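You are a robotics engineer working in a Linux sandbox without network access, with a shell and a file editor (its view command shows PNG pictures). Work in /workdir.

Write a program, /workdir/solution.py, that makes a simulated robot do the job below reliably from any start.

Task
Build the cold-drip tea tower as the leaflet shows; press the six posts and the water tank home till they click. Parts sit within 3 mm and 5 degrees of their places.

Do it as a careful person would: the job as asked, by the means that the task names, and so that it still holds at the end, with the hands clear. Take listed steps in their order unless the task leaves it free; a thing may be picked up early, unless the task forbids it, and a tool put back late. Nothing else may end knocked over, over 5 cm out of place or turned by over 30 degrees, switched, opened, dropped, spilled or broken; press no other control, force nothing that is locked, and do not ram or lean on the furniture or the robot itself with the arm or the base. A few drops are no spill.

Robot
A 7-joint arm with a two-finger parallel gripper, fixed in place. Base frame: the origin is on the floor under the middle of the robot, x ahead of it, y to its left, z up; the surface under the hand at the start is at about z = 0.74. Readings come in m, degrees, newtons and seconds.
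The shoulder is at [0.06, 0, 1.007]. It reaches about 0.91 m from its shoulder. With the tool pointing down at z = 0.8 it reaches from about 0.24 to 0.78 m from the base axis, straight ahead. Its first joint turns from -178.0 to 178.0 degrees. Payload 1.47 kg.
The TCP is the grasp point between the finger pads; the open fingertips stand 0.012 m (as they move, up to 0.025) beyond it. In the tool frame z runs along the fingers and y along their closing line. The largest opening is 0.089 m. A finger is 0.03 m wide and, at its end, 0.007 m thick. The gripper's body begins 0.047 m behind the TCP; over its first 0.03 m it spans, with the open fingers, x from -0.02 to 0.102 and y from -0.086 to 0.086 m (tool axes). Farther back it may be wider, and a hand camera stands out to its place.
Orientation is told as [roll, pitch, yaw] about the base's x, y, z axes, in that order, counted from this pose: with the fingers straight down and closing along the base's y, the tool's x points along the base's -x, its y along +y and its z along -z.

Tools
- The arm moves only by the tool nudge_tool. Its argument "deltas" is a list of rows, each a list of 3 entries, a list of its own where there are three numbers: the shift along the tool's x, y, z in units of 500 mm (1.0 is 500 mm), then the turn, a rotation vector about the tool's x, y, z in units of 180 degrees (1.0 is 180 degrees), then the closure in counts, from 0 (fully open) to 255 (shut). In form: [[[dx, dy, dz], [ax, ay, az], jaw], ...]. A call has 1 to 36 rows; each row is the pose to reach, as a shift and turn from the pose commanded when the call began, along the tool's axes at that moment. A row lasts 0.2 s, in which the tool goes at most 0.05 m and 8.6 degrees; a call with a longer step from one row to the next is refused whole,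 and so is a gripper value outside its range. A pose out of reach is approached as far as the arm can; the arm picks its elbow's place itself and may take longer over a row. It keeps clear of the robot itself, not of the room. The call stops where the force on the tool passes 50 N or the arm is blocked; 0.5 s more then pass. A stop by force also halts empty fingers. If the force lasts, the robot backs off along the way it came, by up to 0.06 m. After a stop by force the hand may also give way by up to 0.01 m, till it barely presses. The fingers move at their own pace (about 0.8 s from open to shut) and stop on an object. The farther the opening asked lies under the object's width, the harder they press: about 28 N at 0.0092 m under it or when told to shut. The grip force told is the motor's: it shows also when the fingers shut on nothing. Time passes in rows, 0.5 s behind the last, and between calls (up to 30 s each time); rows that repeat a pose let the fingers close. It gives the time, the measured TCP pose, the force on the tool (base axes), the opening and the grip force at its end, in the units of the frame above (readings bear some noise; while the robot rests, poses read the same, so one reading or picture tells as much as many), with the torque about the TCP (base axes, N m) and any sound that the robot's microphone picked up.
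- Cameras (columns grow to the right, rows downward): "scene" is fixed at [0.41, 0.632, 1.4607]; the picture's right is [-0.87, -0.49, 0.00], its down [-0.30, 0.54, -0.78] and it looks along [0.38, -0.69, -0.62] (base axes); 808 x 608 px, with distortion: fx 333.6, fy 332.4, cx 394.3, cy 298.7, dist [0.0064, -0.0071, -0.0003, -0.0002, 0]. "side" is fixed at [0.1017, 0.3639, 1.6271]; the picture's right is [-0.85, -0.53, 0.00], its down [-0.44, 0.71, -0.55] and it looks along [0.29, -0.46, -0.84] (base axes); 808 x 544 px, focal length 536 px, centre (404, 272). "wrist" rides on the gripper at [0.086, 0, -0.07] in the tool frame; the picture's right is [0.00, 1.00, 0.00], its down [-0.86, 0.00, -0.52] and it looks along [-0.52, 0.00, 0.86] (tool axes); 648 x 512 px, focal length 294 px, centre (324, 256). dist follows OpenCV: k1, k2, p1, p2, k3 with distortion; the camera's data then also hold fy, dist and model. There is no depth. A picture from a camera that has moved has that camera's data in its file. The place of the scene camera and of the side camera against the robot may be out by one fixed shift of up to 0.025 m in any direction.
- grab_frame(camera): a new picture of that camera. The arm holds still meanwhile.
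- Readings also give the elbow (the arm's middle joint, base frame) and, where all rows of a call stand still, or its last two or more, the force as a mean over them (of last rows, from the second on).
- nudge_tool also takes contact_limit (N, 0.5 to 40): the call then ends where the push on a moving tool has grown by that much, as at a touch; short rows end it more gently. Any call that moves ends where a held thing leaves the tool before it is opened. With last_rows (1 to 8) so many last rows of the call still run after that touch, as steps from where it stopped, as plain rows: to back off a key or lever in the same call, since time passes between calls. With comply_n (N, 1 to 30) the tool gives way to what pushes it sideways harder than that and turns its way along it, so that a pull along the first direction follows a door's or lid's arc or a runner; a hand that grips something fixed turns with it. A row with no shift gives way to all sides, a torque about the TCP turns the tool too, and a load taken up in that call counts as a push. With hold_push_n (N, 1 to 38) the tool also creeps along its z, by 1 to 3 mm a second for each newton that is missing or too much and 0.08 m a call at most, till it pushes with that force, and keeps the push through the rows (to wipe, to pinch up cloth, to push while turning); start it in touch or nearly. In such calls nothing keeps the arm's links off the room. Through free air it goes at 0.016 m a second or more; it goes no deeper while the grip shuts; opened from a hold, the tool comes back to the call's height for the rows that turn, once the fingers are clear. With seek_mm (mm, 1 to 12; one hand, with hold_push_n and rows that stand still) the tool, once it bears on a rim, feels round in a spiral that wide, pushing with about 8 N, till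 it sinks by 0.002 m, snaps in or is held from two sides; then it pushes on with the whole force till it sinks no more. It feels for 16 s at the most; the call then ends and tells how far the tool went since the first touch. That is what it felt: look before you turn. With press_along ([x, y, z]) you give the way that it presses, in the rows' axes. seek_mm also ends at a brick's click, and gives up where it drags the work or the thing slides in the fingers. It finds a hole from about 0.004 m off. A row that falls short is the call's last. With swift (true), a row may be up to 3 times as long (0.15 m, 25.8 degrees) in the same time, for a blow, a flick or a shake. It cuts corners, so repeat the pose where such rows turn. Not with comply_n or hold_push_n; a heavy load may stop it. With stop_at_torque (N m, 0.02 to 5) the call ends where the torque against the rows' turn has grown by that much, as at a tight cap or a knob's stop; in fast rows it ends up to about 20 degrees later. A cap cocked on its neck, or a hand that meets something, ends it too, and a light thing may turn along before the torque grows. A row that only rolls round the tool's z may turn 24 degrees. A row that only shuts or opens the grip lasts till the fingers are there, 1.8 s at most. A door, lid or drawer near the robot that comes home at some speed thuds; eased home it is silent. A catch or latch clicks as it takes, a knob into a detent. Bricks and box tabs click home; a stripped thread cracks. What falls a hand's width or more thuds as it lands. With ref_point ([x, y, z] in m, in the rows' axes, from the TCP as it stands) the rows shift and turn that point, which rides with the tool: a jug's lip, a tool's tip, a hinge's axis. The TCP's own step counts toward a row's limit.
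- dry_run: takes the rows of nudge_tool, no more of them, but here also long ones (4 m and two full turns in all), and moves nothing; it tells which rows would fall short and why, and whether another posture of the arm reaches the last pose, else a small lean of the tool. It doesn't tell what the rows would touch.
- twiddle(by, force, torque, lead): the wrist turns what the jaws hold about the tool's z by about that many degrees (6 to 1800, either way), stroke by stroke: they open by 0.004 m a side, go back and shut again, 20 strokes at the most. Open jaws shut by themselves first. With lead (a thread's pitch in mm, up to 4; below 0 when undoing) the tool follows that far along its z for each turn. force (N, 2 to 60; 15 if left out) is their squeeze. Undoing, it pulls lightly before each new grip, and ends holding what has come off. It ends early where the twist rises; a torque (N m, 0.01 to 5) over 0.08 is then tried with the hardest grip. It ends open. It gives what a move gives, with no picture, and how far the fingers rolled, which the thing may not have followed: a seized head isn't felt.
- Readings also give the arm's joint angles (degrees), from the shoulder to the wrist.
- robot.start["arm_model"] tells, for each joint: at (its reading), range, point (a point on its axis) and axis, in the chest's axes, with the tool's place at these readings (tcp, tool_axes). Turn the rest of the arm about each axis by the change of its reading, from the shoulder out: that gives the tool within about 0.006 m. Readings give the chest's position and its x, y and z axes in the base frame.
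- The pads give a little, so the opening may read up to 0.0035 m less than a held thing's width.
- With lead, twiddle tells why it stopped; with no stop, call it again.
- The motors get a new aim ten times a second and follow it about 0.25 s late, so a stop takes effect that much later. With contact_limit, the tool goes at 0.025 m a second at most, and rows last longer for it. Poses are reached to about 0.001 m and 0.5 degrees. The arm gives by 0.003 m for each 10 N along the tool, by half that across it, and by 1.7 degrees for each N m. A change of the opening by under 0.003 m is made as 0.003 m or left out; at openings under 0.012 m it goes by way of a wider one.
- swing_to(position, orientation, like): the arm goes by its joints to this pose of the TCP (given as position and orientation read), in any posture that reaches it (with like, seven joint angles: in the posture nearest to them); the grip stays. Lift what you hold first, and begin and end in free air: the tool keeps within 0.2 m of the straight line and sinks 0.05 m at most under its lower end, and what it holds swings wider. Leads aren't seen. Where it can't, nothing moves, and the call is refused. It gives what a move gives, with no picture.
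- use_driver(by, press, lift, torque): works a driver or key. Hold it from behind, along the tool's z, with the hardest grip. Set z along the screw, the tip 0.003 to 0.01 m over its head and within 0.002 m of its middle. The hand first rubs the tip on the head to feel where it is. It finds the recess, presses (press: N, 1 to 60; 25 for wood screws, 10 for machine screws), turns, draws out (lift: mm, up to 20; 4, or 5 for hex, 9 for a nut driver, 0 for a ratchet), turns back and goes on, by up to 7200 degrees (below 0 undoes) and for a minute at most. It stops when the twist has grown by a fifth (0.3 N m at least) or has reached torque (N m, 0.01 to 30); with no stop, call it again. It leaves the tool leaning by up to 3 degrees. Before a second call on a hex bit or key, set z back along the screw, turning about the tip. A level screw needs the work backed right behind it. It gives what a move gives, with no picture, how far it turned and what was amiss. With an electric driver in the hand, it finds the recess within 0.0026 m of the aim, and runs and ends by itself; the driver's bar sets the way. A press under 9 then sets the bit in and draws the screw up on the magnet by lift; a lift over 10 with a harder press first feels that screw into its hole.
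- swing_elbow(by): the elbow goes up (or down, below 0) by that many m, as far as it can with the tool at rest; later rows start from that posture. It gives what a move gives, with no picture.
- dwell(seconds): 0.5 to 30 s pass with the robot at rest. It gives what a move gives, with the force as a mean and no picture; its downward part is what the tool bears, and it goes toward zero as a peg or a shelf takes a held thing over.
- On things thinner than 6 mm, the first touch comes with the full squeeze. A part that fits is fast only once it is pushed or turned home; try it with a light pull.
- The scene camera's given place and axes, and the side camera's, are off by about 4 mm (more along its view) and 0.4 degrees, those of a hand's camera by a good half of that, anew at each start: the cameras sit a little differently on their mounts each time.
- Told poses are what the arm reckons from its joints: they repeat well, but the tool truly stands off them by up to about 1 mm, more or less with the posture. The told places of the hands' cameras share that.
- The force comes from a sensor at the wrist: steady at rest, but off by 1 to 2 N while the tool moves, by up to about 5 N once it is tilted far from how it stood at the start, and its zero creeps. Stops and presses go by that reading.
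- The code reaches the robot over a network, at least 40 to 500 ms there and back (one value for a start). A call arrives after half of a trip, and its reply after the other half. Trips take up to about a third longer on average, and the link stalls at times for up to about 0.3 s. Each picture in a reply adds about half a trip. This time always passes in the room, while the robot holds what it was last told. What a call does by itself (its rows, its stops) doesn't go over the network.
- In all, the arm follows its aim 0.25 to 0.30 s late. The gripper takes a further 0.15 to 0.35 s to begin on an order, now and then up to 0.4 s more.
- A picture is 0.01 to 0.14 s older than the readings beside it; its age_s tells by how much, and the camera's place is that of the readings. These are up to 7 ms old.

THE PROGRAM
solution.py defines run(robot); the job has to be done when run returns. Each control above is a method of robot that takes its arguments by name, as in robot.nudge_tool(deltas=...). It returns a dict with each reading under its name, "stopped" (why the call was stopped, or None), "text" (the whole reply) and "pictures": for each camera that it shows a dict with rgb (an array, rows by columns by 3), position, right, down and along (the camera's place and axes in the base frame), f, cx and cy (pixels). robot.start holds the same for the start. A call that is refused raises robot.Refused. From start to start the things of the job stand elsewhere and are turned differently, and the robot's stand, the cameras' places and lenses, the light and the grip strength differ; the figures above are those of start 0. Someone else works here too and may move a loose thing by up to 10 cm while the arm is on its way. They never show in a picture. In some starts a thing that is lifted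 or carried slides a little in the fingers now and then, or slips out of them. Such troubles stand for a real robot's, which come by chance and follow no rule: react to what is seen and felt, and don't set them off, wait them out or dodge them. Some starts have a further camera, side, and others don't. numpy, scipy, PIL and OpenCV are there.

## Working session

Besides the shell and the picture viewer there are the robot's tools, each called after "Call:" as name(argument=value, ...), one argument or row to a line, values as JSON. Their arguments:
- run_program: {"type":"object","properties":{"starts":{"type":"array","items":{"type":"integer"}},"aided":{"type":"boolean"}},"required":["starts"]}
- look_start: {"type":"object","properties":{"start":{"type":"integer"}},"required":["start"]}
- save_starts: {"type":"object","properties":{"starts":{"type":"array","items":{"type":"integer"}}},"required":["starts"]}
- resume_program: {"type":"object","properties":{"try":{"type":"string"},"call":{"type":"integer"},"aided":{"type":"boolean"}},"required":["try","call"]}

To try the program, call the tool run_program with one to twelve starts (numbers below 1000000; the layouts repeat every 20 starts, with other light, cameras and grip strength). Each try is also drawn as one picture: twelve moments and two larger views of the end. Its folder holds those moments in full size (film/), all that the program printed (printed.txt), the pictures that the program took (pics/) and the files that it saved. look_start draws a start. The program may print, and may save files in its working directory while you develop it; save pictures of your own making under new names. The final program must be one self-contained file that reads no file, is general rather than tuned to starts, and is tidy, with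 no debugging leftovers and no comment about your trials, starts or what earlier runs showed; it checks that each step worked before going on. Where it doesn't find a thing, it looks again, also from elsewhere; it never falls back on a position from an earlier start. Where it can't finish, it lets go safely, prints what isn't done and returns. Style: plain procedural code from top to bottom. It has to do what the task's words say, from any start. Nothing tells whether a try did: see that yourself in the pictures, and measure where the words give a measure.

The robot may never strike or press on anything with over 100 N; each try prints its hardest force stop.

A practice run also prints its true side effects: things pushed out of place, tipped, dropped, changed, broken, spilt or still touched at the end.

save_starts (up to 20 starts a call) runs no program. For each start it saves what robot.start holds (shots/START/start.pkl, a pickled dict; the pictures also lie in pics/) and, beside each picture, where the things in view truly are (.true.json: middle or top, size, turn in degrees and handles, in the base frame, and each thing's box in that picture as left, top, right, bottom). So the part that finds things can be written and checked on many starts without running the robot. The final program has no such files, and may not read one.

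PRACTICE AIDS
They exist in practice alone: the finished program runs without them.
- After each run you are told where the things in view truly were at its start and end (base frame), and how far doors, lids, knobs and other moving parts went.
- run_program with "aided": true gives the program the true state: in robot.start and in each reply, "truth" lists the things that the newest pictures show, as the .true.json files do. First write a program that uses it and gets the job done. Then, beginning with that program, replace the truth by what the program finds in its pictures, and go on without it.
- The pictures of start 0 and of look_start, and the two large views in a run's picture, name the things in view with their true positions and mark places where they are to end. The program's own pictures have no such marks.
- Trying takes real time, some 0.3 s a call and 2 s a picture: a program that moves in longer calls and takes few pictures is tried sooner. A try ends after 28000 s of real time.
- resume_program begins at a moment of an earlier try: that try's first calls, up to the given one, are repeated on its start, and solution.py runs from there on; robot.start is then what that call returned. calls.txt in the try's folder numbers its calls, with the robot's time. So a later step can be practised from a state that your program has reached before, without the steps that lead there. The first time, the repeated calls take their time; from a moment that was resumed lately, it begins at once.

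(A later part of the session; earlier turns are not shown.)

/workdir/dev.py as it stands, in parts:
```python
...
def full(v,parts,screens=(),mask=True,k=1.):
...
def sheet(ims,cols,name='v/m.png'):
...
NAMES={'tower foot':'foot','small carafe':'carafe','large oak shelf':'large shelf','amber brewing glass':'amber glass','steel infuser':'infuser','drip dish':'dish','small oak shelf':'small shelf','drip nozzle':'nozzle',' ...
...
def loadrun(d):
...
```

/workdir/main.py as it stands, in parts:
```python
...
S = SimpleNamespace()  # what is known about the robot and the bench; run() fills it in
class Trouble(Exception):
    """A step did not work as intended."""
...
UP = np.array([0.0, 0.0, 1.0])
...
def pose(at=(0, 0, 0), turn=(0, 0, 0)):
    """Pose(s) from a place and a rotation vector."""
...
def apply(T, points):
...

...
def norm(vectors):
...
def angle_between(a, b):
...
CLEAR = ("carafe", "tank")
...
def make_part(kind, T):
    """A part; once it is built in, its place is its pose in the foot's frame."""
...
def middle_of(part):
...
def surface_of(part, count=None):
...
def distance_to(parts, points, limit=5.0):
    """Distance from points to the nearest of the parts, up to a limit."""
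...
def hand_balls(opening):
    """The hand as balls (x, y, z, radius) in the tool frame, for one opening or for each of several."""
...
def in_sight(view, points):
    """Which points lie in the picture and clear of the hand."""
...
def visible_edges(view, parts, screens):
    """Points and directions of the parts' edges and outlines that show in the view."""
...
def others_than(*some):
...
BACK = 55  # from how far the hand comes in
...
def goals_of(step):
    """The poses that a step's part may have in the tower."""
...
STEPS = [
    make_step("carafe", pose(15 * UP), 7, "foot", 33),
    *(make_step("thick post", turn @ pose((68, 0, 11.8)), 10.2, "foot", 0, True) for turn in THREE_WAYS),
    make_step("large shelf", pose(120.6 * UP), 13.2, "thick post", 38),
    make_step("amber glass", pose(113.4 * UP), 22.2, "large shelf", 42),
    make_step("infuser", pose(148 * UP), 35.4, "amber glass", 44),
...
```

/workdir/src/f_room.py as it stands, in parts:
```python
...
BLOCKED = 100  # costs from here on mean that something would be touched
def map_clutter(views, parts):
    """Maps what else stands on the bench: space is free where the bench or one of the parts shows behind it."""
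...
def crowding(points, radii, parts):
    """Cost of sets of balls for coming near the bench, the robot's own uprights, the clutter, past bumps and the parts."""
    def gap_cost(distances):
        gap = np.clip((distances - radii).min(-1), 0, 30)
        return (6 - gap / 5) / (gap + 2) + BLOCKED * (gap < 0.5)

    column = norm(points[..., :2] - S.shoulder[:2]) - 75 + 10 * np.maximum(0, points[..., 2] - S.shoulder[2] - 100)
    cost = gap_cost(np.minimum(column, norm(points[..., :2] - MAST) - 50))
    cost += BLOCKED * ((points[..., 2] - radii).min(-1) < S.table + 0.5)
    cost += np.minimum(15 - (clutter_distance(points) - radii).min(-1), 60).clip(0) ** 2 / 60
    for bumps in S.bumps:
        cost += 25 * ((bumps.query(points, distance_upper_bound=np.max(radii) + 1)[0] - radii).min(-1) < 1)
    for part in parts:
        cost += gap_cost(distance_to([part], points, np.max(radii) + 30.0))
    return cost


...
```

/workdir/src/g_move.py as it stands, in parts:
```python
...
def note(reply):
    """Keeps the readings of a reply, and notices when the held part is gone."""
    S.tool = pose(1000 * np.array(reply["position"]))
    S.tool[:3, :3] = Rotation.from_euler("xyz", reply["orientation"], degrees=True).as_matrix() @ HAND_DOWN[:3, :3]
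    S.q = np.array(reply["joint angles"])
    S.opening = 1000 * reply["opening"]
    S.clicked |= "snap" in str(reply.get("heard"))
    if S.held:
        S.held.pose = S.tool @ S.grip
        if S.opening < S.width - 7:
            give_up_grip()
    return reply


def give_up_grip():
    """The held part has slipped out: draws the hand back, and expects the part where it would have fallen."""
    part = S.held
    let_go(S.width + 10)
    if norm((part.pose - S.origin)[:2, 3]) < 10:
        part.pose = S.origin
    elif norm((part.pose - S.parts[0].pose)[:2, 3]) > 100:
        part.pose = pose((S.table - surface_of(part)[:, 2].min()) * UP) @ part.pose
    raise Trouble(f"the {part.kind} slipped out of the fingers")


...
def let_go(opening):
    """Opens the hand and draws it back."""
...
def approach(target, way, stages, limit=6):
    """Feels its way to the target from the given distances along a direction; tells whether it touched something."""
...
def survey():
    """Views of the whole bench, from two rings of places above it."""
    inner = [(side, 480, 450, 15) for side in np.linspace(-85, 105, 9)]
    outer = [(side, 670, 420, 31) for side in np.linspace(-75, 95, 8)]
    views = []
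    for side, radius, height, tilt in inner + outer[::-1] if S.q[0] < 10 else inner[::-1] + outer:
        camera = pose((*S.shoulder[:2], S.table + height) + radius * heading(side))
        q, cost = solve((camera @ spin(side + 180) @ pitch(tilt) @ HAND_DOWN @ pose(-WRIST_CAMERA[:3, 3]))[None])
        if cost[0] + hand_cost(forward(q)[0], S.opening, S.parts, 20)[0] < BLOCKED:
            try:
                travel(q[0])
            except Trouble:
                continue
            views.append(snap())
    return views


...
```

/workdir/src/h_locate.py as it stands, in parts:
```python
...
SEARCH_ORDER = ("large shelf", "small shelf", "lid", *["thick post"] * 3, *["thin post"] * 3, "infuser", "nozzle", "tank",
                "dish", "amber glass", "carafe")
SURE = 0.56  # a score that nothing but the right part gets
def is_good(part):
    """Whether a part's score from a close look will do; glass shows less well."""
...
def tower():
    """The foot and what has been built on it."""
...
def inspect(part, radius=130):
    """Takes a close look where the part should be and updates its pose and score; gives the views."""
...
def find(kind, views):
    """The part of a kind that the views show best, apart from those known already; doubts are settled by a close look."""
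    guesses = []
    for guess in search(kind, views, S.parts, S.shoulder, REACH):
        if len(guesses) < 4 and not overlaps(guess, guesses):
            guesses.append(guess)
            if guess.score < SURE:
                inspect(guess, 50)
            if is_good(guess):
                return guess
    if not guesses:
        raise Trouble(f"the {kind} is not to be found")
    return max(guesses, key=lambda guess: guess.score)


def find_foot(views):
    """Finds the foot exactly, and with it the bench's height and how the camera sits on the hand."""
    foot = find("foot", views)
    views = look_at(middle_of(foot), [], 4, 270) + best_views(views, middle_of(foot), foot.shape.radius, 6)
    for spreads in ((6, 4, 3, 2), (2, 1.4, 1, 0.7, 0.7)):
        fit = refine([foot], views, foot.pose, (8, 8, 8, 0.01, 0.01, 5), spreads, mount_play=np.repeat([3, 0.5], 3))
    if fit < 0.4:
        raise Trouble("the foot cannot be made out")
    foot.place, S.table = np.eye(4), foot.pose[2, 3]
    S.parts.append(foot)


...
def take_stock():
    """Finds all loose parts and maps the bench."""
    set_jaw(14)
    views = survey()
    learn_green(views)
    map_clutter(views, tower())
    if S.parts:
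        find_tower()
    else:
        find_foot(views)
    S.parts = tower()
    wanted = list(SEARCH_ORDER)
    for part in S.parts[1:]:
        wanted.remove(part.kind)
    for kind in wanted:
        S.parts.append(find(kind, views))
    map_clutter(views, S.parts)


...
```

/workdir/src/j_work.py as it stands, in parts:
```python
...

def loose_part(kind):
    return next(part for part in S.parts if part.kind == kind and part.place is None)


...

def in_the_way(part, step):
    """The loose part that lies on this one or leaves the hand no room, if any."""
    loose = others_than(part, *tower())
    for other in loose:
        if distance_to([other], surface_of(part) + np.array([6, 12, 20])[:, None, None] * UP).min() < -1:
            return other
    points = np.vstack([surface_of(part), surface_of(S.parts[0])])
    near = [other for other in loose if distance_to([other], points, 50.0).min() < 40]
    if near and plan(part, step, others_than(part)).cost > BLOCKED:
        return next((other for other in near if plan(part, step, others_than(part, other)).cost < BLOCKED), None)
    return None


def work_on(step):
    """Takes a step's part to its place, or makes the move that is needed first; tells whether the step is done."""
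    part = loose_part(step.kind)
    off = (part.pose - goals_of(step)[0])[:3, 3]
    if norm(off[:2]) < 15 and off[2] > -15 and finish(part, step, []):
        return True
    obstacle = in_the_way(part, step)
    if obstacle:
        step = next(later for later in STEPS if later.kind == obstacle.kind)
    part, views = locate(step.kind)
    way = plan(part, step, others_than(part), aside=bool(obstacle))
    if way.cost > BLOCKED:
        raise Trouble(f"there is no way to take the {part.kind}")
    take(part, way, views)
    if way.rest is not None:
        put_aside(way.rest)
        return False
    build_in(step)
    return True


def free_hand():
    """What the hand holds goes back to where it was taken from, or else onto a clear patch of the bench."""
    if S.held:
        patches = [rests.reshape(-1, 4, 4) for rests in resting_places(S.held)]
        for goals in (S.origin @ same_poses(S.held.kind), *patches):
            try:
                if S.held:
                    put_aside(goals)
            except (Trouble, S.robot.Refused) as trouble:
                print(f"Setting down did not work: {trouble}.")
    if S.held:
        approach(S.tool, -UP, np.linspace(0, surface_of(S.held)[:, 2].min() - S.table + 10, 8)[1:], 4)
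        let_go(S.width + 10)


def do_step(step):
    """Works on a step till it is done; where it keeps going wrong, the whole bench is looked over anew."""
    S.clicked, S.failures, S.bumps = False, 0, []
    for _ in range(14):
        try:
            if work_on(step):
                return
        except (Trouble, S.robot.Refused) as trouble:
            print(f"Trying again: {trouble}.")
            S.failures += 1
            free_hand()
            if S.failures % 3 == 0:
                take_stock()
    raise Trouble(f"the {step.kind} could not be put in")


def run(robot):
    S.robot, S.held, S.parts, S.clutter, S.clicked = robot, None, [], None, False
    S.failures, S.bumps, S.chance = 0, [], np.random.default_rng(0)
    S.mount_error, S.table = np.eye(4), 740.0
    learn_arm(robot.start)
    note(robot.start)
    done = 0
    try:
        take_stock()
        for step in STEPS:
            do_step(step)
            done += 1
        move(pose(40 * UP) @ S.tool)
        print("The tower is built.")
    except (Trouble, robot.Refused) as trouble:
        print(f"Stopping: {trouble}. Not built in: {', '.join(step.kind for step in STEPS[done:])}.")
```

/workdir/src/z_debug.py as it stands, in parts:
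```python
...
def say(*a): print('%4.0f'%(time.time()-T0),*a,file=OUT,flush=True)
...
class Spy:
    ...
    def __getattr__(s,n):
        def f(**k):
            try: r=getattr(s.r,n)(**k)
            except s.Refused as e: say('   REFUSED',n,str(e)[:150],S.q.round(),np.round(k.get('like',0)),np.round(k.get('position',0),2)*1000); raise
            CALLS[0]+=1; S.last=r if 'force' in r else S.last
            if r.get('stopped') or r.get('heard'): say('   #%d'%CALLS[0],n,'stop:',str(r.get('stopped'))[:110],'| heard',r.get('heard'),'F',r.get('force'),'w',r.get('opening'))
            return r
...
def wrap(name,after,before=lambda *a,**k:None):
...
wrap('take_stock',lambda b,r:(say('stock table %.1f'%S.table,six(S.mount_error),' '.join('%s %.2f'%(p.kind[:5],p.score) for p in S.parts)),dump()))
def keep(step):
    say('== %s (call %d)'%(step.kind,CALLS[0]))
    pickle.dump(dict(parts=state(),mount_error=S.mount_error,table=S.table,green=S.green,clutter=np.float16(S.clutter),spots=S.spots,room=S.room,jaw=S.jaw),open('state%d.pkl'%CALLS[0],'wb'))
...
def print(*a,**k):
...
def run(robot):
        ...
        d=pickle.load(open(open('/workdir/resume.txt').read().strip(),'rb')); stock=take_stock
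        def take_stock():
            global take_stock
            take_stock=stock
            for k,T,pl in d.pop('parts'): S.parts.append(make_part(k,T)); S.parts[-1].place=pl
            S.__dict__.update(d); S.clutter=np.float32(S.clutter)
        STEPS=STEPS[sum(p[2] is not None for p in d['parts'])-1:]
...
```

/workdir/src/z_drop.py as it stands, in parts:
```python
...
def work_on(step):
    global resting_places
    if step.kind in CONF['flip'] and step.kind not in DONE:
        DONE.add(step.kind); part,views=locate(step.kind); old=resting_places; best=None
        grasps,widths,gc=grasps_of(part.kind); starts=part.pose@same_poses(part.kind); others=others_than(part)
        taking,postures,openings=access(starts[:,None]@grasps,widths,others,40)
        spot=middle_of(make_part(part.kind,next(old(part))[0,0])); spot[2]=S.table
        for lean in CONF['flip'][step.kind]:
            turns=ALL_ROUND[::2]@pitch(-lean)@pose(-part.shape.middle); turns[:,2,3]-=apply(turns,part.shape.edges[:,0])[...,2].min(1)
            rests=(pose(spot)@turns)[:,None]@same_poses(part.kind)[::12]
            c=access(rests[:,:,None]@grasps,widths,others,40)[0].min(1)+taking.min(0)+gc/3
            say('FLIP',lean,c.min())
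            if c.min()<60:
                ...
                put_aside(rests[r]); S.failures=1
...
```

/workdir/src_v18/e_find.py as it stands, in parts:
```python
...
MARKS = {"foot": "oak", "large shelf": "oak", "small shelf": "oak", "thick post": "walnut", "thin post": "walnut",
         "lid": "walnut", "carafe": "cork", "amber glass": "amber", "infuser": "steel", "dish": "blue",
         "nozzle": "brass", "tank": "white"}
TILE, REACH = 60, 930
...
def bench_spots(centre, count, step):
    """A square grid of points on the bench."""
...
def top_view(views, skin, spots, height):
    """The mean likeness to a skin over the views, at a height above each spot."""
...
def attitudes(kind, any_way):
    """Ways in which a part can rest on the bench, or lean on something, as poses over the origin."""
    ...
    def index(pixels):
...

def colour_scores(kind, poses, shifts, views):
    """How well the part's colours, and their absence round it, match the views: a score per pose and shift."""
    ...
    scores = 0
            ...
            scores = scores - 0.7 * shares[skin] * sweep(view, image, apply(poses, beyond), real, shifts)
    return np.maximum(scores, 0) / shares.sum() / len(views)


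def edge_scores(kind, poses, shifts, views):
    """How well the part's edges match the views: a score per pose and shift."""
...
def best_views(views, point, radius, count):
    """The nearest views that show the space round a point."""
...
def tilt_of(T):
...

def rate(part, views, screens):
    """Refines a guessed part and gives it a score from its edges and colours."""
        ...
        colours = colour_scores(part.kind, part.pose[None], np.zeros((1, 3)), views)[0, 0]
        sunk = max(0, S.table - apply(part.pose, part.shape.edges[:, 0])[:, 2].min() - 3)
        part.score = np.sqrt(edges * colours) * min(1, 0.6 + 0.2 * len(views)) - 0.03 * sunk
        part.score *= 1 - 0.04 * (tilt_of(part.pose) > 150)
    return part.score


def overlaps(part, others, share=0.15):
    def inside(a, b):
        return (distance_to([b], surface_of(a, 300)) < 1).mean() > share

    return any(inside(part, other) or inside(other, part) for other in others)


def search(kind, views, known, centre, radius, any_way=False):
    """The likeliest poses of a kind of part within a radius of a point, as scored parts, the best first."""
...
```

View /workdir/v/m.png

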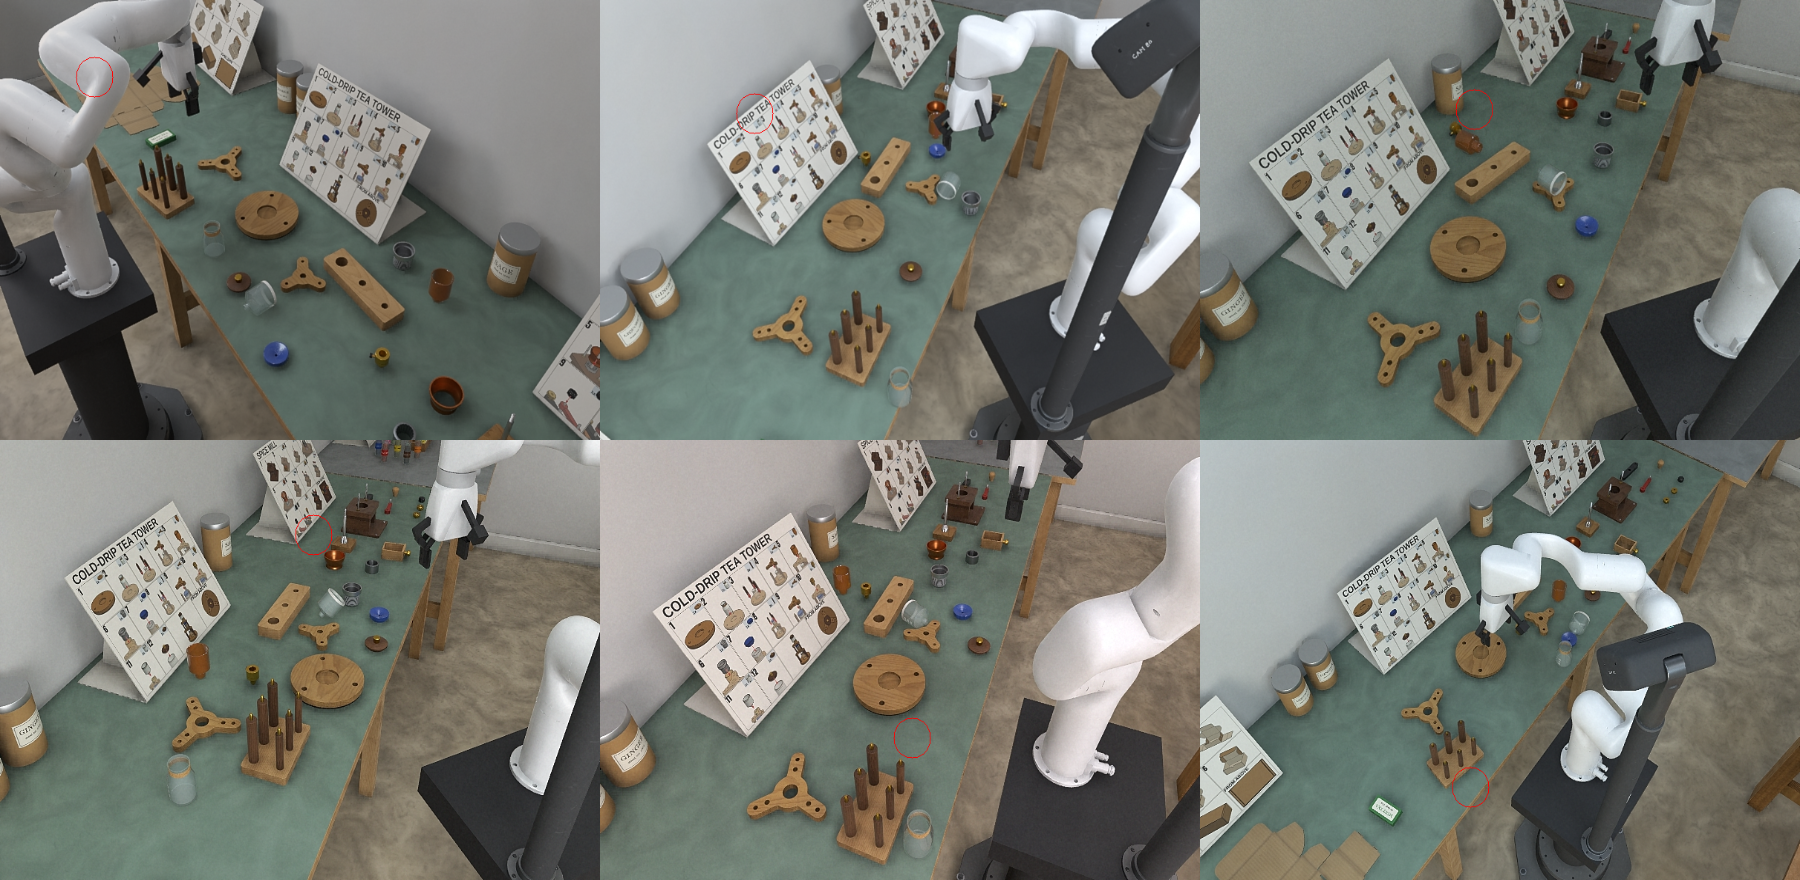

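```bash
cd /workdir; cp -r src src_v19; python - <<'E'
import re
def sub(f,a,b):
    s=open(f).read(); assert s.count(a)==1,(f,a,s.count(a)); open(f,'w').write(s.replace(a,b))
f='src/e_find.py'
sub(f,'''        sunk = max(0,''','''        if over_foot(middle_of(part)):  # there the colours say little
            colours = max(colours, 0.2 if part.kind in CLEAR else 0.28)
        sunk = max(0,''')
sub(f,'''def rate(part, views, screens):''','''def over_foot(points):
    return norm((points - S.parts[0].pose[:3, 3])[..., :2]) < 100 if S.parts else np.zeros(points.shape[:-1], bool)


def rate(part, views, screens):''')
sub(f,'''def overlaps(part, others, share=0.15):
    def inside(a, b):
        return (distance_to([b], surface_of(a, 300)) < 1).mean() > share
''','''def overlaps(part, others, share=0.15):
    """Whether a part takes up the same room as one of the others, and does not just lie on it or under it."""
    def inside(a, b):
        return all((distance_to([b], surface_of(a, 300) + lift * UP) < 1).mean() > share for lift in (2.5, -2.5))
''')
s=open(f).read()
i=s.index('def search(')
s=s[:i]+'''def guess_poses(kind, views, centre, radius, any_way):
    """Rough poses in which the views may show a kind of part, on the bench or on the foot, the likeliest first."""
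    spots = bench_spots(centre, 10 * (2 * radius // TILE + 1), TILE / 10)
    marked = np.max([top_view(views, MARKS[kind], spots, height) for height in (10, 30, 65)], 0)
    marked = ndimage.uniform_filter((marked > 0.3) * 1.0, 16)[5::10, 5::10] > 0.01
    bench = ndimage.uniform_filter(top_view(views, "bench", spots, 0), 34)[5::10, 5::10] > 0.1
    tiles = spots[5::10, 5::10]
    tiles = np.vstack([tiles[marked & bench], tiles[over_foot(tiles) & (kind != "foot")] + 22 * UP])
    poses = attitudes(kind, any_way)
    shifts = np.mgrid[-28:32:4, -28:32:4, :17:8].reshape(3, -1).T
    guesses = []
    for tile in tiles[norm((tiles - centre)[:, :2]) < radius]:
        chosen = best_views(views, tile + 30 * UP, 30, 4)
        scores = colour_scores(kind, pose(tile) @ poses, shifts, chosen) if chosen else np.zeros(1)
        if scores.max() > 0.15:
            scores = np.sqrt(scores * edge_scores(kind, pose(tile) @ poses, shifts, chosen)) - 0.002 * shifts[:, 2]
            scores *= scores == ndimage.maximum_filter(scores.reshape(-1, 15, 15, 3), (1, 9, 9, 5)).reshape(scores.shape)
            for best in {scores[0].argmax(), *np.argsort(-scores, None)[:8]}:
                turn, shift = divmod(best, len(shifts))
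                guesses.append((scores[turn, shift], pose(tile + shifts[shift]) @ poses[turn]))
    return [T for _, T in sorted(guesses, key=lambda guess: -guess[0])]


def search(kind, views, known, centre, radius, any_way=False):
    """The likeliest poses of a kind of part within a radius of a point, as scored parts, the best first."""
    tried, found = [], []
    for guess in guess_poses(kind, views, centre, radius, any_way):
        part = make_part(kind, guess)
        beside = [angle_between(axis, guess[:3, 2]) for middle, axis in tried if norm(middle - middle_of(part)) < 25]
        if len(beside) >= (5 if radius == REACH else 12) or min(beside, default=90) < 10 or overlaps(part, known, 0.35):
            continue
        tried.append((middle_of(part), guess[:3, 2]))
        if rate(part, views, known) > 0.1 and not overlaps(part, known):
            found.append(part)
        if len(tried) >= (30 if "post" in kind else 16):
            break
    return sorted(found, key=lambda part: -part.score)
'''
open(f,'w').write(s)
E
cat > u7.py <<'E'
from dev import *
def setstate(v):
    S.parts=[]
    for k,T,pl in v.extra[0]: S.parts.append(make_part(k,T)); S.parts[-1].place=pl
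def truth(v,kind):
    tr=v.extra[2] or []
    if isinstance(tr,dict): tr=tr.get('things',[])
    return [(1000*np.array(t['centre']),t.get('tilt')) for t in tr if NAMES.get(t['name'])==kind]
if __name__=='__main__':
  for run,ns,kind,sv in (('019_start96',(51,52),'thick post',range(53,70)),('019_start99',(42,43),'carafe',range(44,61)),('019_start86',(58,59),'thick post',range(60,77))):
    get,L=loadrun(run); vs=[get(n) for n in ns]; setstate(vs[0])
    part=next(p for p in S.parts if p.kind==kind and p.place is None); print(run,middle_of(part),truth(vs[0],kind))
    for aw in (False,True):
        t=time.time(); r=search(kind,vs,others_than(part),middle_of(part),130,aw)
        print(aw,'%.0fs'%(time.time()-t),[(round(p.score,2),middle_of(p).round().tolist(),round(tilt_of(p.pose))) for p in r[:4]])
    vs=[get(n) for n in sv]
    t=time.time(); r=search(kind,vs,others_than(part),S.shoulder,REACH)
    print('survey %.0fs'%(time.time()-t),[(round(p.score,2),middle_of(p).round().tolist(),round(tilt_of(p.pose))) for p in r[:6]])
E
export OMP_NUM_THREADS=1 OPENBLAS_NUM_THREADS=1; python u7.py | sed 's/np.float64//g'
```

```text
019_start96 [578.8  -19.77 851.91] [(array([401., 279., 808.]), 0), (array([ 585., -102.,  773.]), 90), (array([381., 177., 808.]), 0)]
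False 2s [((0.35), [587.0, -93.0, 777.0], 89), ((0.29), [594.0, -113.0, 770.0], 100), ((0.25), [586.0, -137.0, 776.0], 83), ((0.25), [581.0, -95.0, 777.0], 90)]
True 5s [((0.36), [586.0, -89.0, 772.0], 80), ((0.34), [586.0, -93.0, 775.0], 98), ((0.32), [589.0, -106.0, 794.0], 62), ((0.31), [595.0, -111.0, 783.0], 112)]
survey 9s [((0.44), [585.0, -100.0, 773.0], 90), ((0.27), [387.0, -789.0, 764.0], 95), ((0.24), [590.0, -116.0, 773.0], 90), ((0.23), [356.0, -826.0, 755.0], 87), ((0.22), [726.0, -133.0, 759.0], 95), ((0.21), [357.0, -812.0, 767.0], 87)]
019_start99 [404.5  378.43 887.03] [(array([433., 397., 801.]), 0)]
False 1s [((0.19), [377.0, 242.0, 766.0], 85), ((0.18), [432.0, 390.0, 790.0], 89), ((0.18), [385.0, 449.0, 786.0], 96), ((0.18), [366.0, 413.0, 770.0], 79)]
True 3s [((0.22), [509.0, 355.0, 830.0], 52), ((0.21), [398.0, 391.0, 790.0], 148), ((0.2), [413.0, 238.0, 789.0], 133), ((0.2), [405.0, 405.0, 797.0], 166)]
survey 7s [((0.22), [528.0, 517.0, 766.0], 98), ((0.21), [444.0, 658.0, 766.0], 89), ((0.19), [949.0, -179.0, 774.0], 91), ((0.18), [865.0, -258.0, 768.0], 93), ((0.18), [733.0, 421.0, 764.0], 97), ((0.16), [717.0, 422.0, 774.0], 91)]
019_start86 [118.58 556.84 805.3 ] [(array([111., 494., 768.]), 90), (array([162., 529., 808.]), 0), (array([471., 464., 812.]), 0)]
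False 1s [((0.33), [111.0, 491.0, 764.0], 85), ((0.33), [179.0, 535.0, 753.0], 87), ((0.27), [92.0, 466.0, 751.0], 91), ((0.27), [157.0, 517.0, 752.0], 93)]
True 3s [((0.37), [114.0, 514.0, 765.0], 72), ((0.33), [111.0, 491.0, 764.0], 85), ((0.3), [167.0, 540.0, 779.0], 59), ((0.27), [181.0, 470.0, 770.0], 69)]
survey 7s [((0.4), [111.0, 496.0, 767.0], 89), ((0.31), [99.0, 497.0, 757.0], 80), ((0.3), [596.0, 604.0, 803.0], 0), ((0.3), [112.0, 494.0, 763.0], 91), ((0.27), [807.0, -156.0, 797.0], 0), ((0.27), [157.0, 544.0, 757.0], 91)]
```

```bash
cd /workdir; python - <<'E'
def sub(f,a,b):
    s=open(f).read(); assert s.count(a)==1,(f,a,s.count(a)); open(f,'w').write(s.replace(a,b))
f='src/e_find.py'
sub(f,'''        if over_foot(middle_of(part)):  # there the colours say little
            colours = max(colours, 0.2 if part.kind in CLEAR else 0.28)
''','')
fn='''def over_foot(points):
    return norm((points - S.parts[0].pose[:3, 3])[..., :2]) < 100 if S.parts else np.zeros(points.shape[:-1], bool)


'''
sub(f,fn,'')
sub(f,'def colour_scores(',fn+'def colour_scores(')
sub(f,'''    return np.maximum(scores, 0) / shares.sum() / len(views)
''','''    neutral = 0.2 if kind in CLEAR else 0.28  # against the tower, colours say little
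    return np.maximum(scores / shares.sum() / len(views), neutral * over_foot(apply(poses, shape.middle[None]) + shifts))
''')
E
export OMP_NUM_THREADS=1 OPENBLAS_NUM_THREADS=1; python u7.py | sed 's/np.float64//g'
cat > u8.py <<'E'
from u7 import *
# junk near the tower: all parts known, search for one more of each kind
for run in ('018_start82','018_start90'):
    get,L=loadrun(run)
    for built in (2,5,8,12,14):
        ns=[n for n,l in enumerate(L[0]) if sum(p[2] is not None for p in l[3])==built]
        ns=[n for n in range(ns[0]-1,ns[-1]+1) if L[0][n][4] is None]
        v=get(ns[1]); setstate(v); c=middle_of(S.parts[0])
        vs=[get(n) for n in ns]; vs=[v for v in vs if in_sight(v,c[None]+30*UP)[0]][:3]
        out=[]
        for kind in {s.kind for s in STEPS[built-1:]}:
            r=[p for aw in (0,1) for p in search(kind,vs,S.parts,c,130,aw) if over_foot(middle_of(p))]
            out.append('%s %.2f'%(kind,max([p.score for p in r],default=0)))
        print(run,built,len(vs),out,flush=True)
E
python u8.py
```

```text
019_start96 [578.8  -19.77 851.91] [(array([401., 279., 808.]), 0), (array([ 585., -102.,  773.]), 90), (array([381., 177., 808.]), 0)]
False 2s [((0.34), [586.0, -93.0, 775.0], 98), ((0.29), [594.0, -113.0, 770.0], 100), ((0.27), [604.0, -97.0, 775.0], 89), ((0.24), [580.0, -94.0, 778.0], 92)]
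True 5s [((0.35), [587.0, -93.0, 777.0], 89), ((0.34), [586.0, -93.0, 775.0], 98), ((0.32), [589.0, -106.0, 794.0], 62), ((0.31), [589.0, -96.0, 787.0], 102)]
survey 10s [((0.44), [585.0, -100.0, 773.0], 90), ((0.35), [584.0, -103.0, 773.0], 89), ((0.27), [595.0, -102.0, 775.0], 91), ((0.27), [387.0, -789.0, 764.0], 95), ((0.24), [590.0, -116.0, 773.0], 90), ((0.23), [356.0, -826.0, 755.0], 87)]
019_start99 [404.5  378.43 887.03] [(array([433., 397., 801.]), 0)]
False 1s [((0.32), [434.0, 397.0, 795.0], 0), ((0.21), [421.0, 400.0, 825.0], 180), ((0.2), [435.0, 392.0, 790.0], 88), ((0.2), [471.0, 426.0, 807.0], 180)]
True 3s [((0.32), [434.0, 397.0, 795.0], 0), ((0.27), [419.0, 399.0, 801.0], 24), ((0.26), [428.0, 398.0, 804.0], 15), ((0.25), [424.0, 406.0, 791.0], 19)]
survey 8s [((0.29), [434.0, 397.0, 795.0], 0), ((0.21), [444.0, 658.0, 766.0], 89), ((0.2), [465.0, 431.0, 807.0], 171), ((0.19), [949.0, -179.0, 774.0], 91), ((0.18), [865.0, -258.0, 768.0], 93), ((0.18), [733.0, 421.0, 764.0], 97)]
019_start86 [118.58 556.84 805.3 ] [(array([111., 494., 768.]), 90), (array([162., 529., 808.]), 0), (array([471., 464., 812.]), 0)]
False 2s [((0.33), [111.0, 491.0, 764.0], 85), ((0.33), [179.0, 535.0, 753.0], 87), ((0.27), [92.0, 466.0, 751.0], 91), ((0.27), [157.0, 517.0, 752.0], 93)]
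True 4s [((0.37), [114.0, 514.0, 765.0], 72), ((0.33), [111.0, 491.0, 764.0], 85), ((0.3), [167.0, 540.0, 779.0], 59), ((0.27), [181.0, 470.0, 770.0], 69)]
survey 8s [((0.4), [111.0, 496.0, 767.0], 89), ((0.3), [112.0, 494.0, 763.0], 91), ((0.27), [807.0, -156.0, 797.0], 0), ((0.25), [668.0, 539.0, 800.0], 0), ((0.24), [371.0, 396.0, 773.0], 90), ((0.23), [457.0, 403.0, 769.0], 98)]
018_start82 2 3 ['small shelf 0.27', 'infuser 0.29', 'large shelf 0.26', 'lid 0.27', 'dish 0.30', 'thick post 0.27', 'thin post 0.32', 'tank 0.22', 'amber glass 0.25', 'nozzle 0.30']
018_start82 5 3 ['small shelf 0.29', 'infuser 0.28', 'large shelf 0.27', 'lid 0.27', 'dish 0.31', 'thin post 0.33', 'tank 0.23', 'amber glass 0.31', 'nozzle 0.31']
018_start82 8 3 ['small shelf 0.30', 'lid 0.46', 'dish 0.41', 'thin post 0.53', 'tank 0.26', 'nozzle 0.46']
018_start82 12 3 ['small shelf 0.33', 'tank 0.31', 'nozzle 0.00', 'lid 0.27']
018_start82 14 3 ['tank 0.26', 'lid 0.26']
018_start90 2 2 ['small shelf 0.20', 'infuser 0.25', 'large shelf 0.19', 'lid 0.26', 'dish 0.28', 'thick post 0.31', 'thin post 0.27', 'tank 0.18', 'amber glass 0.23', 'nozzle 0.29']
018_start90 5 2 ['small shelf 0.26', 'infuser 0.23', 'large shelf 0.20', 'lid 0.23', 'dish 0.30', 'thin post 0.42', 'tank 0.17', 'amber glass 0.31', 'nozzle 0.26']
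018_start90 8 3 ['small shelf 0.23', 'lid 0.27', 'dish 0.35', 'thin post 0.41', 'tank 0.23', 'nozzle 0.33']
018_start90 12 3 ['small shelf 0.21', 'tank 0.20', 'nozzle 0.24', 'lid 0.32']
018_start90 14 2 ['tank 0.25', 'lid 0.41']
```

```bash
cd /workdir; python - <<'E'
def sub(f,a,b):
    s=open(f).read(); assert s.count(a)==1,(f,a,s.count(a)); open(f,'w').write(s.replace(a,b))
f='src/e_find.py'
sub(f,'neutral = 0.2 if kind in CLEAR else 0.28','neutral = 0.25 if kind in CLEAR else 0.3')
sub(f,'''        part.score *= 1 - 0.04 * (tilt_of(part.pose) > 150)
''','''        part.score *= 1 - 0.04 * (tilt_of(part.pose) > 150)
    if part.score > 0.25:
        shown, whole = (sum(len(visible_edges(view, [part], some)) for view in views) for some in (screens, []))
        part.score *= min(1, shown / whole / 0.6) ** 0.5
''')
E
export OMP_NUM_THREADS=1 OPENBLAS_NUM_THREADS=1; python u7.py | sed 's/np.float64//g'; python u8.py
```

```text
019_start96 [578.8  -19.77 851.91] [(array([401., 279., 808.]), 0), (array([ 585., -102.,  773.]), 90), (array([381., 177., 808.]), 0)]
False 1s [((0.35), [586.0, -93.0, 775.0], 98), ((0.29), [594.0, -113.0, 770.0], 100), ((0.28), [604.0, -97.0, 775.0], 89), ((0.26), [603.0, -101.0, 769.0], 86)]
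True 4s [((0.36), [587.0, -93.0, 777.0], 89), ((0.35), [586.0, -93.0, 775.0], 98), ((0.32), [589.0, -96.0, 787.0], 102), ((0.31), [595.0, -111.0, 783.0], 112)]
survey 8s [((0.44), [585.0, -100.0, 773.0], 90), ((0.36), [584.0, -103.0, 773.0], 89), ((0.28), [595.0, -102.0, 775.0], 91), ((0.27), [387.0, -789.0, 764.0], 95), ((0.24), [590.0, -116.0, 773.0], 90), ((0.23), [356.0, -826.0, 755.0], 87)]
019_start99 [404.5  378.43 887.03] [(array([433., 397., 801.]), 0)]
False 1s [((0.35), [434.0, 397.0, 795.0], 0), ((0.23), [421.0, 400.0, 825.0], 180), ((0.22), [435.0, 392.0, 790.0], 88), ((0.22), [471.0, 426.0, 807.0], 180)]
True 3s [((0.35), [434.0, 397.0, 795.0], 0), ((0.31), [419.0, 399.0, 801.0], 24), ((0.29), [428.0, 398.0, 804.0], 15), ((0.29), [424.0, 406.0, 791.0], 19)]
survey 6s [((0.33), [434.0, 397.0, 795.0], 0), ((0.22), [465.0, 431.0, 807.0], 171), ((0.21), [444.0, 658.0, 766.0], 89), ((0.2), [422.0, 387.0, 781.0], 87), ((0.2), [441.0, 399.0, 807.0], 180), ((0.19), [418.0, 463.0, 790.0], 87)]
019_start86 [118.58 556.84 805.3 ] [(array([111., 494., 768.]), 90), (array([162., 529., 808.]), 0), (array([471., 464., 812.]), 0)]
False 1s [((0.33), [111.0, 491.0, 764.0], 85), ((0.33), [179.0, 535.0, 753.0], 87), ((0.27), [92.0, 466.0, 751.0], 91), ((0.27), [157.0, 517.0, 752.0], 93)]
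True 3s [((0.37), [114.0, 514.0, 765.0], 72), ((0.33), [111.0, 491.0, 764.0], 85), ((0.3), [167.0, 540.0, 779.0], 59), ((0.27), [181.0, 470.0, 770.0], 69)]
survey 8s [((0.4), [111.0, 496.0, 767.0], 89), ((0.3), [112.0, 494.0, 763.0], 91), ((0.27), [807.0, -156.0, 797.0], 0), ((0.25), [668.0, 539.0, 800.0], 0), ((0.25), [371.0, 396.0, 773.0], 90), ((0.24), [457.0, 403.0, 769.0], 98)]
018_start82 2 3 ['small shelf 0.28', 'lid 0.28', 'dish 0.31', 'nozzle 0.31', 'tank 0.24', 'infuser 0.30', 'amber glass 0.26', 'thin post 0.33', 'thick post 0.28', 'large shelf 0.27']
018_start82 5 3 ['small shelf 0.30', 'lid 0.28', 'dish 0.32', 'nozzle 0.32', 'tank 0.24', 'infuser 0.29', 'amber glass 0.31', 'thin post 0.34', 'large shelf 0.28']
018_start82 8 3 ['small shelf 0.31', 'lid 0.25', 'dish 0.36', 'nozzle 0.23', 'tank 0.26', 'thin post 0.33']
018_start82 12 3 ['lid 0.28', 'small shelf 0.25', 'tank 0.27', 'nozzle 0.00']
018_start82 14 3 ['lid 0.27', 'tank 0.27']
018_start90 2 2 ['small shelf 0.21', 'lid 0.27', 'dish 0.30', 'nozzle 0.30', 'tank 0.20', 'infuser 0.25', 'amber glass 0.25', 'thin post 0.28', 'thick post 0.31', 'large shelf 0.19']
018_start90 5 2 ['small shelf 0.26', 'lid 0.24', 'dish 0.33', 'nozzle 0.27', 'tank 0.19', 'infuser 0.24', 'amber glass 0.31', 'thin post 0.36', 'large shelf 0.20']
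018_start90 8 3 ['small shelf 0.24', 'lid 0.27', 'dish 0.35', 'nozzle 0.25', 'tank 0.25', 'thin post 0.29']
018_start90 12 3 ['lid 0.30', 'small shelf 0.22', 'tank 0.22', 'nozzle 0.25']
018_start90 14 2 ['lid 0.31', 'tank 0.27']
```

```bash
cd /workdir; export OMP_NUM_THREADS=1 OPENBLAS_NUM_THREADS=1; cat > u9.py <<'E'
from u7 import *
get,L=loadrun('019_start84'); v=get(178); setstate(v)
p=next(p for p in S.parts if p.kind=='tank')
T=v.tool@pose(BACK*UP); print('tool',T,'tilt',180-tilt_of(T))
for w in (80,70,58):
    b=hand_balls(w); z=apply(T,b[:,:3])[:,2]-b[:,3]-S.table; k=z.argmin(); print(w,z.min(),b[k], 'others',(distance_to(others_than(p),apply(T,b[:,:3]),60.)-b[:,3]).min())
sheet([full(get(n),[],mask=False) for n in (176,177,178)],3)
E
python u9.py
```

```text
tool [[  0.37  -0.87   0.34 559.34]
 [ -0.9   -0.42  -0.12  92.  ]
 [  0.25  -0.26  -0.93 774.14]
 [  0.     0.     0.     1.  ]] tilt 20.851927128116245
80 4.802861532058159 [-13.    45.5   13.43   2.  ] others 20.0
70 3.2519892373669563 [-13.    40.5   16.47   2.  ] others 20.0
58 2.2076884458676886 [-13.    34.5   19.23   2.  ] others 20.0
```

View /workdir/v/m.png

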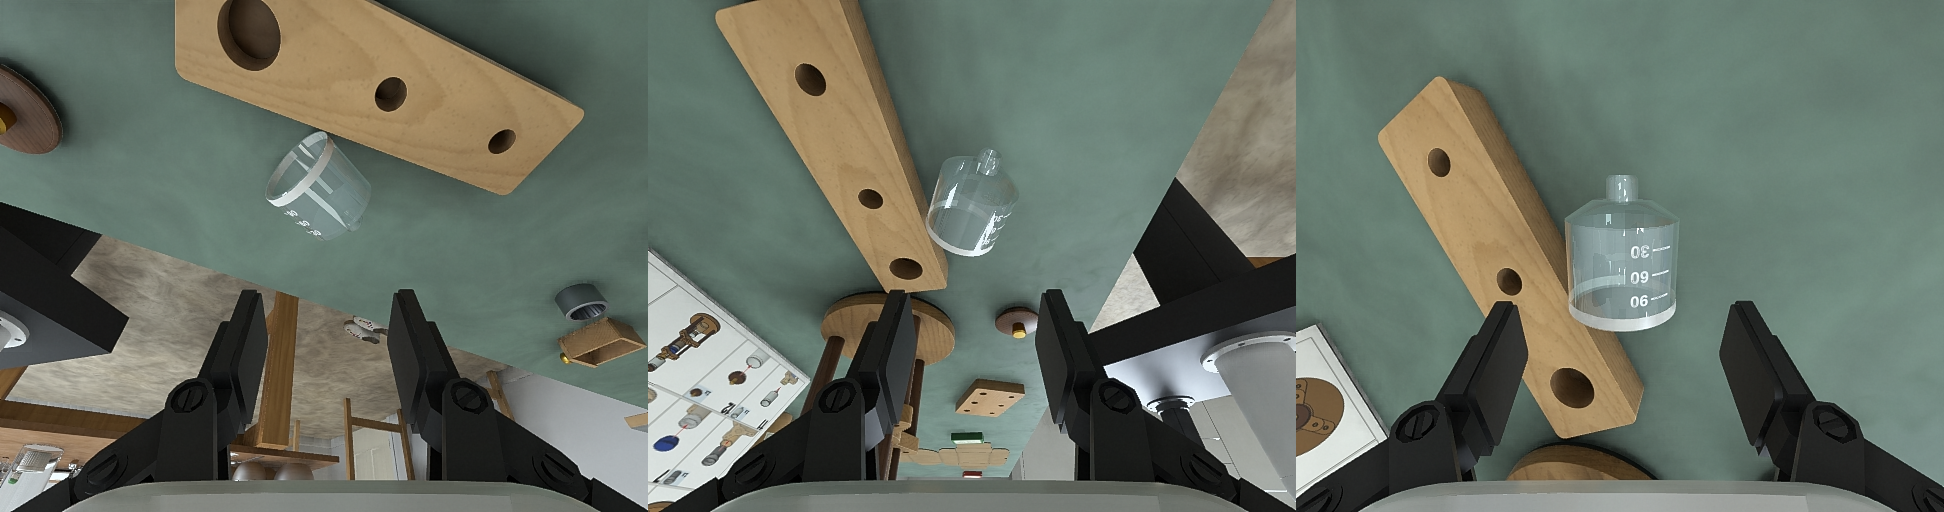

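```bash
cd /workdir; python - <<'E'
def sub(f,a,b):
    s=open(f).read(); assert s.count(a)==1,(f,a,s.count(a)); open(f,'w').write(s.replace(a,b))
f='src/e_find.py'
sub(f,'''def over_foot(points):''','''def neutral(kind):
    """The least colour score of a part that lies against others, where colours say little."""
    return 0.25 if kind in CLEAR else 0.3


def over_foot(points):''')
sub(f,'''    neutral = 0.25 if kind in CLEAR else 0.3  # against the tower, colours say little
    return np.maximum(scores / shares.sum() / len(views), neutral * over_foot(apply(poses, shape.middle[None]) + shifts))
''','''    least = neutral(kind) * over_foot(apply(poses, shape.middle[None]) + shifts)
    return np.maximum(scores / shares.sum() / len(views), least)
''')
sub(f,'''        sunk = max(0,''','''        colours = max(colours, neutral(part.kind) * (distance_to(screens, surface_of(part)).min() < 3))
        sunk = max(0,''')
f='src/f_room.py'
sub(f,'''    cost += BLOCKED * ((points[..., 2] - radii).min(-1) < S.table + 0.5)
''','''    cost += np.interp((points[..., 2] - radii).min(-1) - S.table, (0.4, 0.5, 3), (BLOCKED, 6, 0))
''')
f='src/g_move.py'
sub(f,'''    part = S.held
    let_go(S.width + 10)
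''','''    part = S.held
    part.score = 0.0
    let_go(S.width + 10)
''')
sub(f,'''    """Views of the whole bench, from two rings of places above it."""
    inner = [(side, 480, 450, 15) for side in np.linspace(-85, 105, 9)]
    outer = [(side, 670, 420, 31) for side in np.linspace(-75, 95, 8)]
''','''    """Views of the whole bench, from two rings of places above it; other places after each failure."""
    shift = (0, 8, -8, 4, -4)[S.failures % 5]
    inner = [(side + shift, 480, 450, 15) for side in np.linspace(-85, 105, 9)]
    outer = [(side + shift, 670, 420, 31) for side in np.linspace(-75, 95, 8)]
''')
f='src/h_locate.py'
sub(f,'''    """The part of a kind that the views show best, apart from those known already; doubts are settled by a close look."""''',
'''    """A part of a kind that the views show and that is not known yet, if any; doubts are settled by a close look."""''')
sub(f,'''        if len(guesses) < 4 and not overlaps(guess, guesses):
            guesses.append(guess)
            if guess.score < SURE:
                inspect(guess, 50)
            if is_good(guess):
                return guess
    if not guesses:
        raise Trouble(f"the {kind} is not to be found")
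    return max(guesses, key=lambda guess: guess.score)
''','''        if len(guesses) < 4 and guess.score > 0.2 and not overlaps(guess, guesses):
            guesses.append(guess)
            if guess.score < SURE:
                inspect(guess, 50)
            if is_good(guess):
                return guess
    return None
''')
sub(f,'''    foot = find("foot", views)
''','''    foot = find("foot", views)
    if not foot:
        raise Trouble("the foot is not to be found")
''')
sub(f,'''    """Finds all loose parts and maps the bench."""''','''    """Maps the bench, and finds all parts that are not known or no longer where they were."""''')
sub(f,'''    S.parts = tower()
    wanted = list(SEARCH_ORDER)
    for part in S.parts[1:]:
        wanted.remove(part.kind)
    for kind in wanted:
        S.parts.append(find(kind, views))
    map_clutter(views, S.parts)
''','''    for part in others_than(*tower()):
        rate(part, views, others_than(part))
    S.parts = [part for part in S.parts if part.place is not None or is_good(part)]
    wanted = list(SEARCH_ORDER)
    for part in S.parts[1:]:
        wanted.remove(part.kind)
    for kind in wanted:
        S.parts += filter(None, [find(kind, views)])
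    map_clutter(views, S.parts)
    S.in_doubt = False
''')
f='src/j_work.py'
s=open(f).read()
i=s.index('def loose_part('); j=s.index('def in_the_way(')
s=s[:i]+'''def part_for(step):
    """The part to go on with: first one that got lost or lies on the foot, last one that lies askew.
    Where none is known, it may have fallen into its place."""
    loose = [part for part in others_than(*tower()) if part.kind == step.kind]
    if not loose:
        loose = [make_part(step.kind, goals_of(step)[0])]
        S.parts += loose
    return min(loose, key=lambda part: (is_good(part), not over_foot(middle_of(part)), tilt_of(part.pose) > 10))


def locate(part):
    """Finds how a loose part lies now, and gives close views of it; forgets it if they do not show it."""
    for _ in range(2):
        views = inspect(part)
        if is_good(part):
            return views
    S.parts = others_than(part)
    raise Trouble(f"the {part.kind} is not in sight")


'''+s[j:]
open(f,'w').write(s)
sub(f,'''    part = loose_part(step.kind)
''','''    part = part_for(step)
''')
sub(f,'''    obstacle = in_the_way(part, step)
    if obstacle:
        step = next(later for later in STEPS if later.kind == obstacle.kind)
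    part, views = locate(step.kind)
''','''    if not is_good(part):
        locate(part)
        return False
    obstacle = in_the_way(part, step)
    if obstacle:
        part, step = obstacle, next(later for later in STEPS if later.kind == obstacle.kind)
    views = locate(part)
''')
sub(f,'''    if S.held:
        approach(S.tool, -UP, np.linspace(0, surface_of(S.held)[:, 2].min() - S.table + 10, 8)[1:], 4)
        let_go(S.width + 10)
''','''    if S.held:
        with suppress(Trouble):
            approach(S.tool, -UP, np.linspace(0, surface_of(S.held)[:, 2].min() - S.table + 10, 8)[1:], 4)
            let_go(S.width + 10)
''')
sub(f,'''    for _ in range(14):
        try:
            if work_on(step):
''','''    for _ in range(20):
        try:
            if S.in_doubt:
                take_stock()
            if work_on(step):
''')
sub(f,'''            free_hand()
            if S.failures % 3 == 0:
                take_stock()
''','''            free_hand()
            S.in_doubt = S.failures % 3 == 0 or len(S.parts) <= len(STEPS)
            if S.failures == 8:
                break
''')
sub(f,'''    S.failures, S.bumps, S.chance = 0, [], np.random.default_rng(0)
''','''    S.in_doubt, S.chance = True, np.random.default_rng(0)
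''')
sub(f,'''        take_stock()
        for step in STEPS:''','''        for step in STEPS:''')
f='src/z_debug.py'
sub(f,"'w',r.get('opening'))","'w',r.get('opening'),'at',np.round(r.get('position'),3)*1000,np.round(r.get('joint angles')) if 'asked' not in str(r.get('stopped')) else '')")
sub(f,"def keep(step):","wrap('give_up_grip',lambda *a:0,lambda:say('SLIP',S.held.kind,'at',middle_of(S.held),'low %.0f'%(surface_of(S.held)[:,2].min()-S.table),'from',S.origin[:3,3],'foot',S.parts[0].pose[:2,3]))\ndef keep(step):")
sub(f,"S.__dict__.update(d); S.clutter=np.float32(S.clutter)","S.__dict__.update(d); S.clutter=np.float32(S.clutter); S.in_doubt=False")
sub(f,"S.parts[-1].place=pl","S.parts[-1].place=pl; S.parts[-1].score=.5")
f='src/z_drop.py'
sub(f,"part,views=locate(step.kind)","part=part_for(step); views=locate(part)")
E
sh build.sh src/z_debug.py; export OMP_NUM_THREADS=1 OPENBLAS_NUM_THREADS=1; python u7.py | sed 's/np.float64//g' | tail -4; cat a.py
```

```text
019_start86 [118.58 556.84 805.3 ] [(array([111., 494., 768.]), 90), (array([162., 529., 808.]), 0), (array([471., 464., 812.]), 0)]
False 1s [((0.33), [111.0, 491.0, 764.0], 85), ((0.33), [179.0, 535.0, 753.0], 87), ((0.29), [92.0, 466.0, 751.0], 91), ((0.29), [87.0, 487.0, 752.0], 88)]
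True 3s [((0.37), [114.0, 514.0, 765.0], 72), ((0.33), [111.0, 491.0, 764.0], 85), ((0.31), [167.0, 540.0, 779.0], 59), ((0.3), [102.0, 464.0, 772.0], 110)]
survey 8s [((0.4), [111.0, 496.0, 767.0], 89), ((0.3), [112.0, 494.0, 763.0], 91), ((0.27), [807.0, -156.0, 797.0], 0), ((0.26), [130.0, 518.0, 749.0], 86), ((0.25), [668.0, 539.0, 800.0], 0), ((0.25), [371.0, 396.0, 773.0], 90)]
from dev import *
GT=pickle.load(open('gt.pkl','rb'))
if len(sys.argv)==1:
  for k in SHAPES: print(k,len(attitudes(k,False)),len(attitudes(k,True)),np.unique(tilt_of(attitudes(k,False)).round()),end='; ')
ORDER=SEARCH_ORDER
for n in map(int,sys.argv[1:]):
    vs,_=load(n); vs=[v for v in vs if v.tag!='foot']; gt=[make_part(*a) for a in GT[n][0]]; S.mount_error=GT[n][1]; learn_green(vs)
    known=[]; t=time.time(); s=''
    for k in ORDER:
        f=search(k,vs,known,S.shoulder,REACH); need=1; s+=' |'+k[:4]
        def desc(p):
            d=[(norm(middle_of(p)-middle_of(g)),g) for g in gt]; d,g=min(d,key=lambda x:x[0])
            a=angle_between(p.pose[:3,2],g.pose[:3,2])
            return ' %.2f%s'%(p.score,('' if d<4 and a<6 else '(%.0f,%.0f)'%(d,a)) if g.kind==k and d<40 else '['+g.kind[:5]+']' if d<40 else '-')
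        for p in f:
            if not overlaps(p,known):
                if need: known.append(p); s+=desc(p); need-=1
                else: s+=' >'+desc(p); break
        s+=' MISS'*need
    print(n,'%.0fs'%(time.time()-t),s,flush=True)
    pickle.dump([(p.kind,p.pose) for p in known],open(f'found{n}.pkl','wb'))
```

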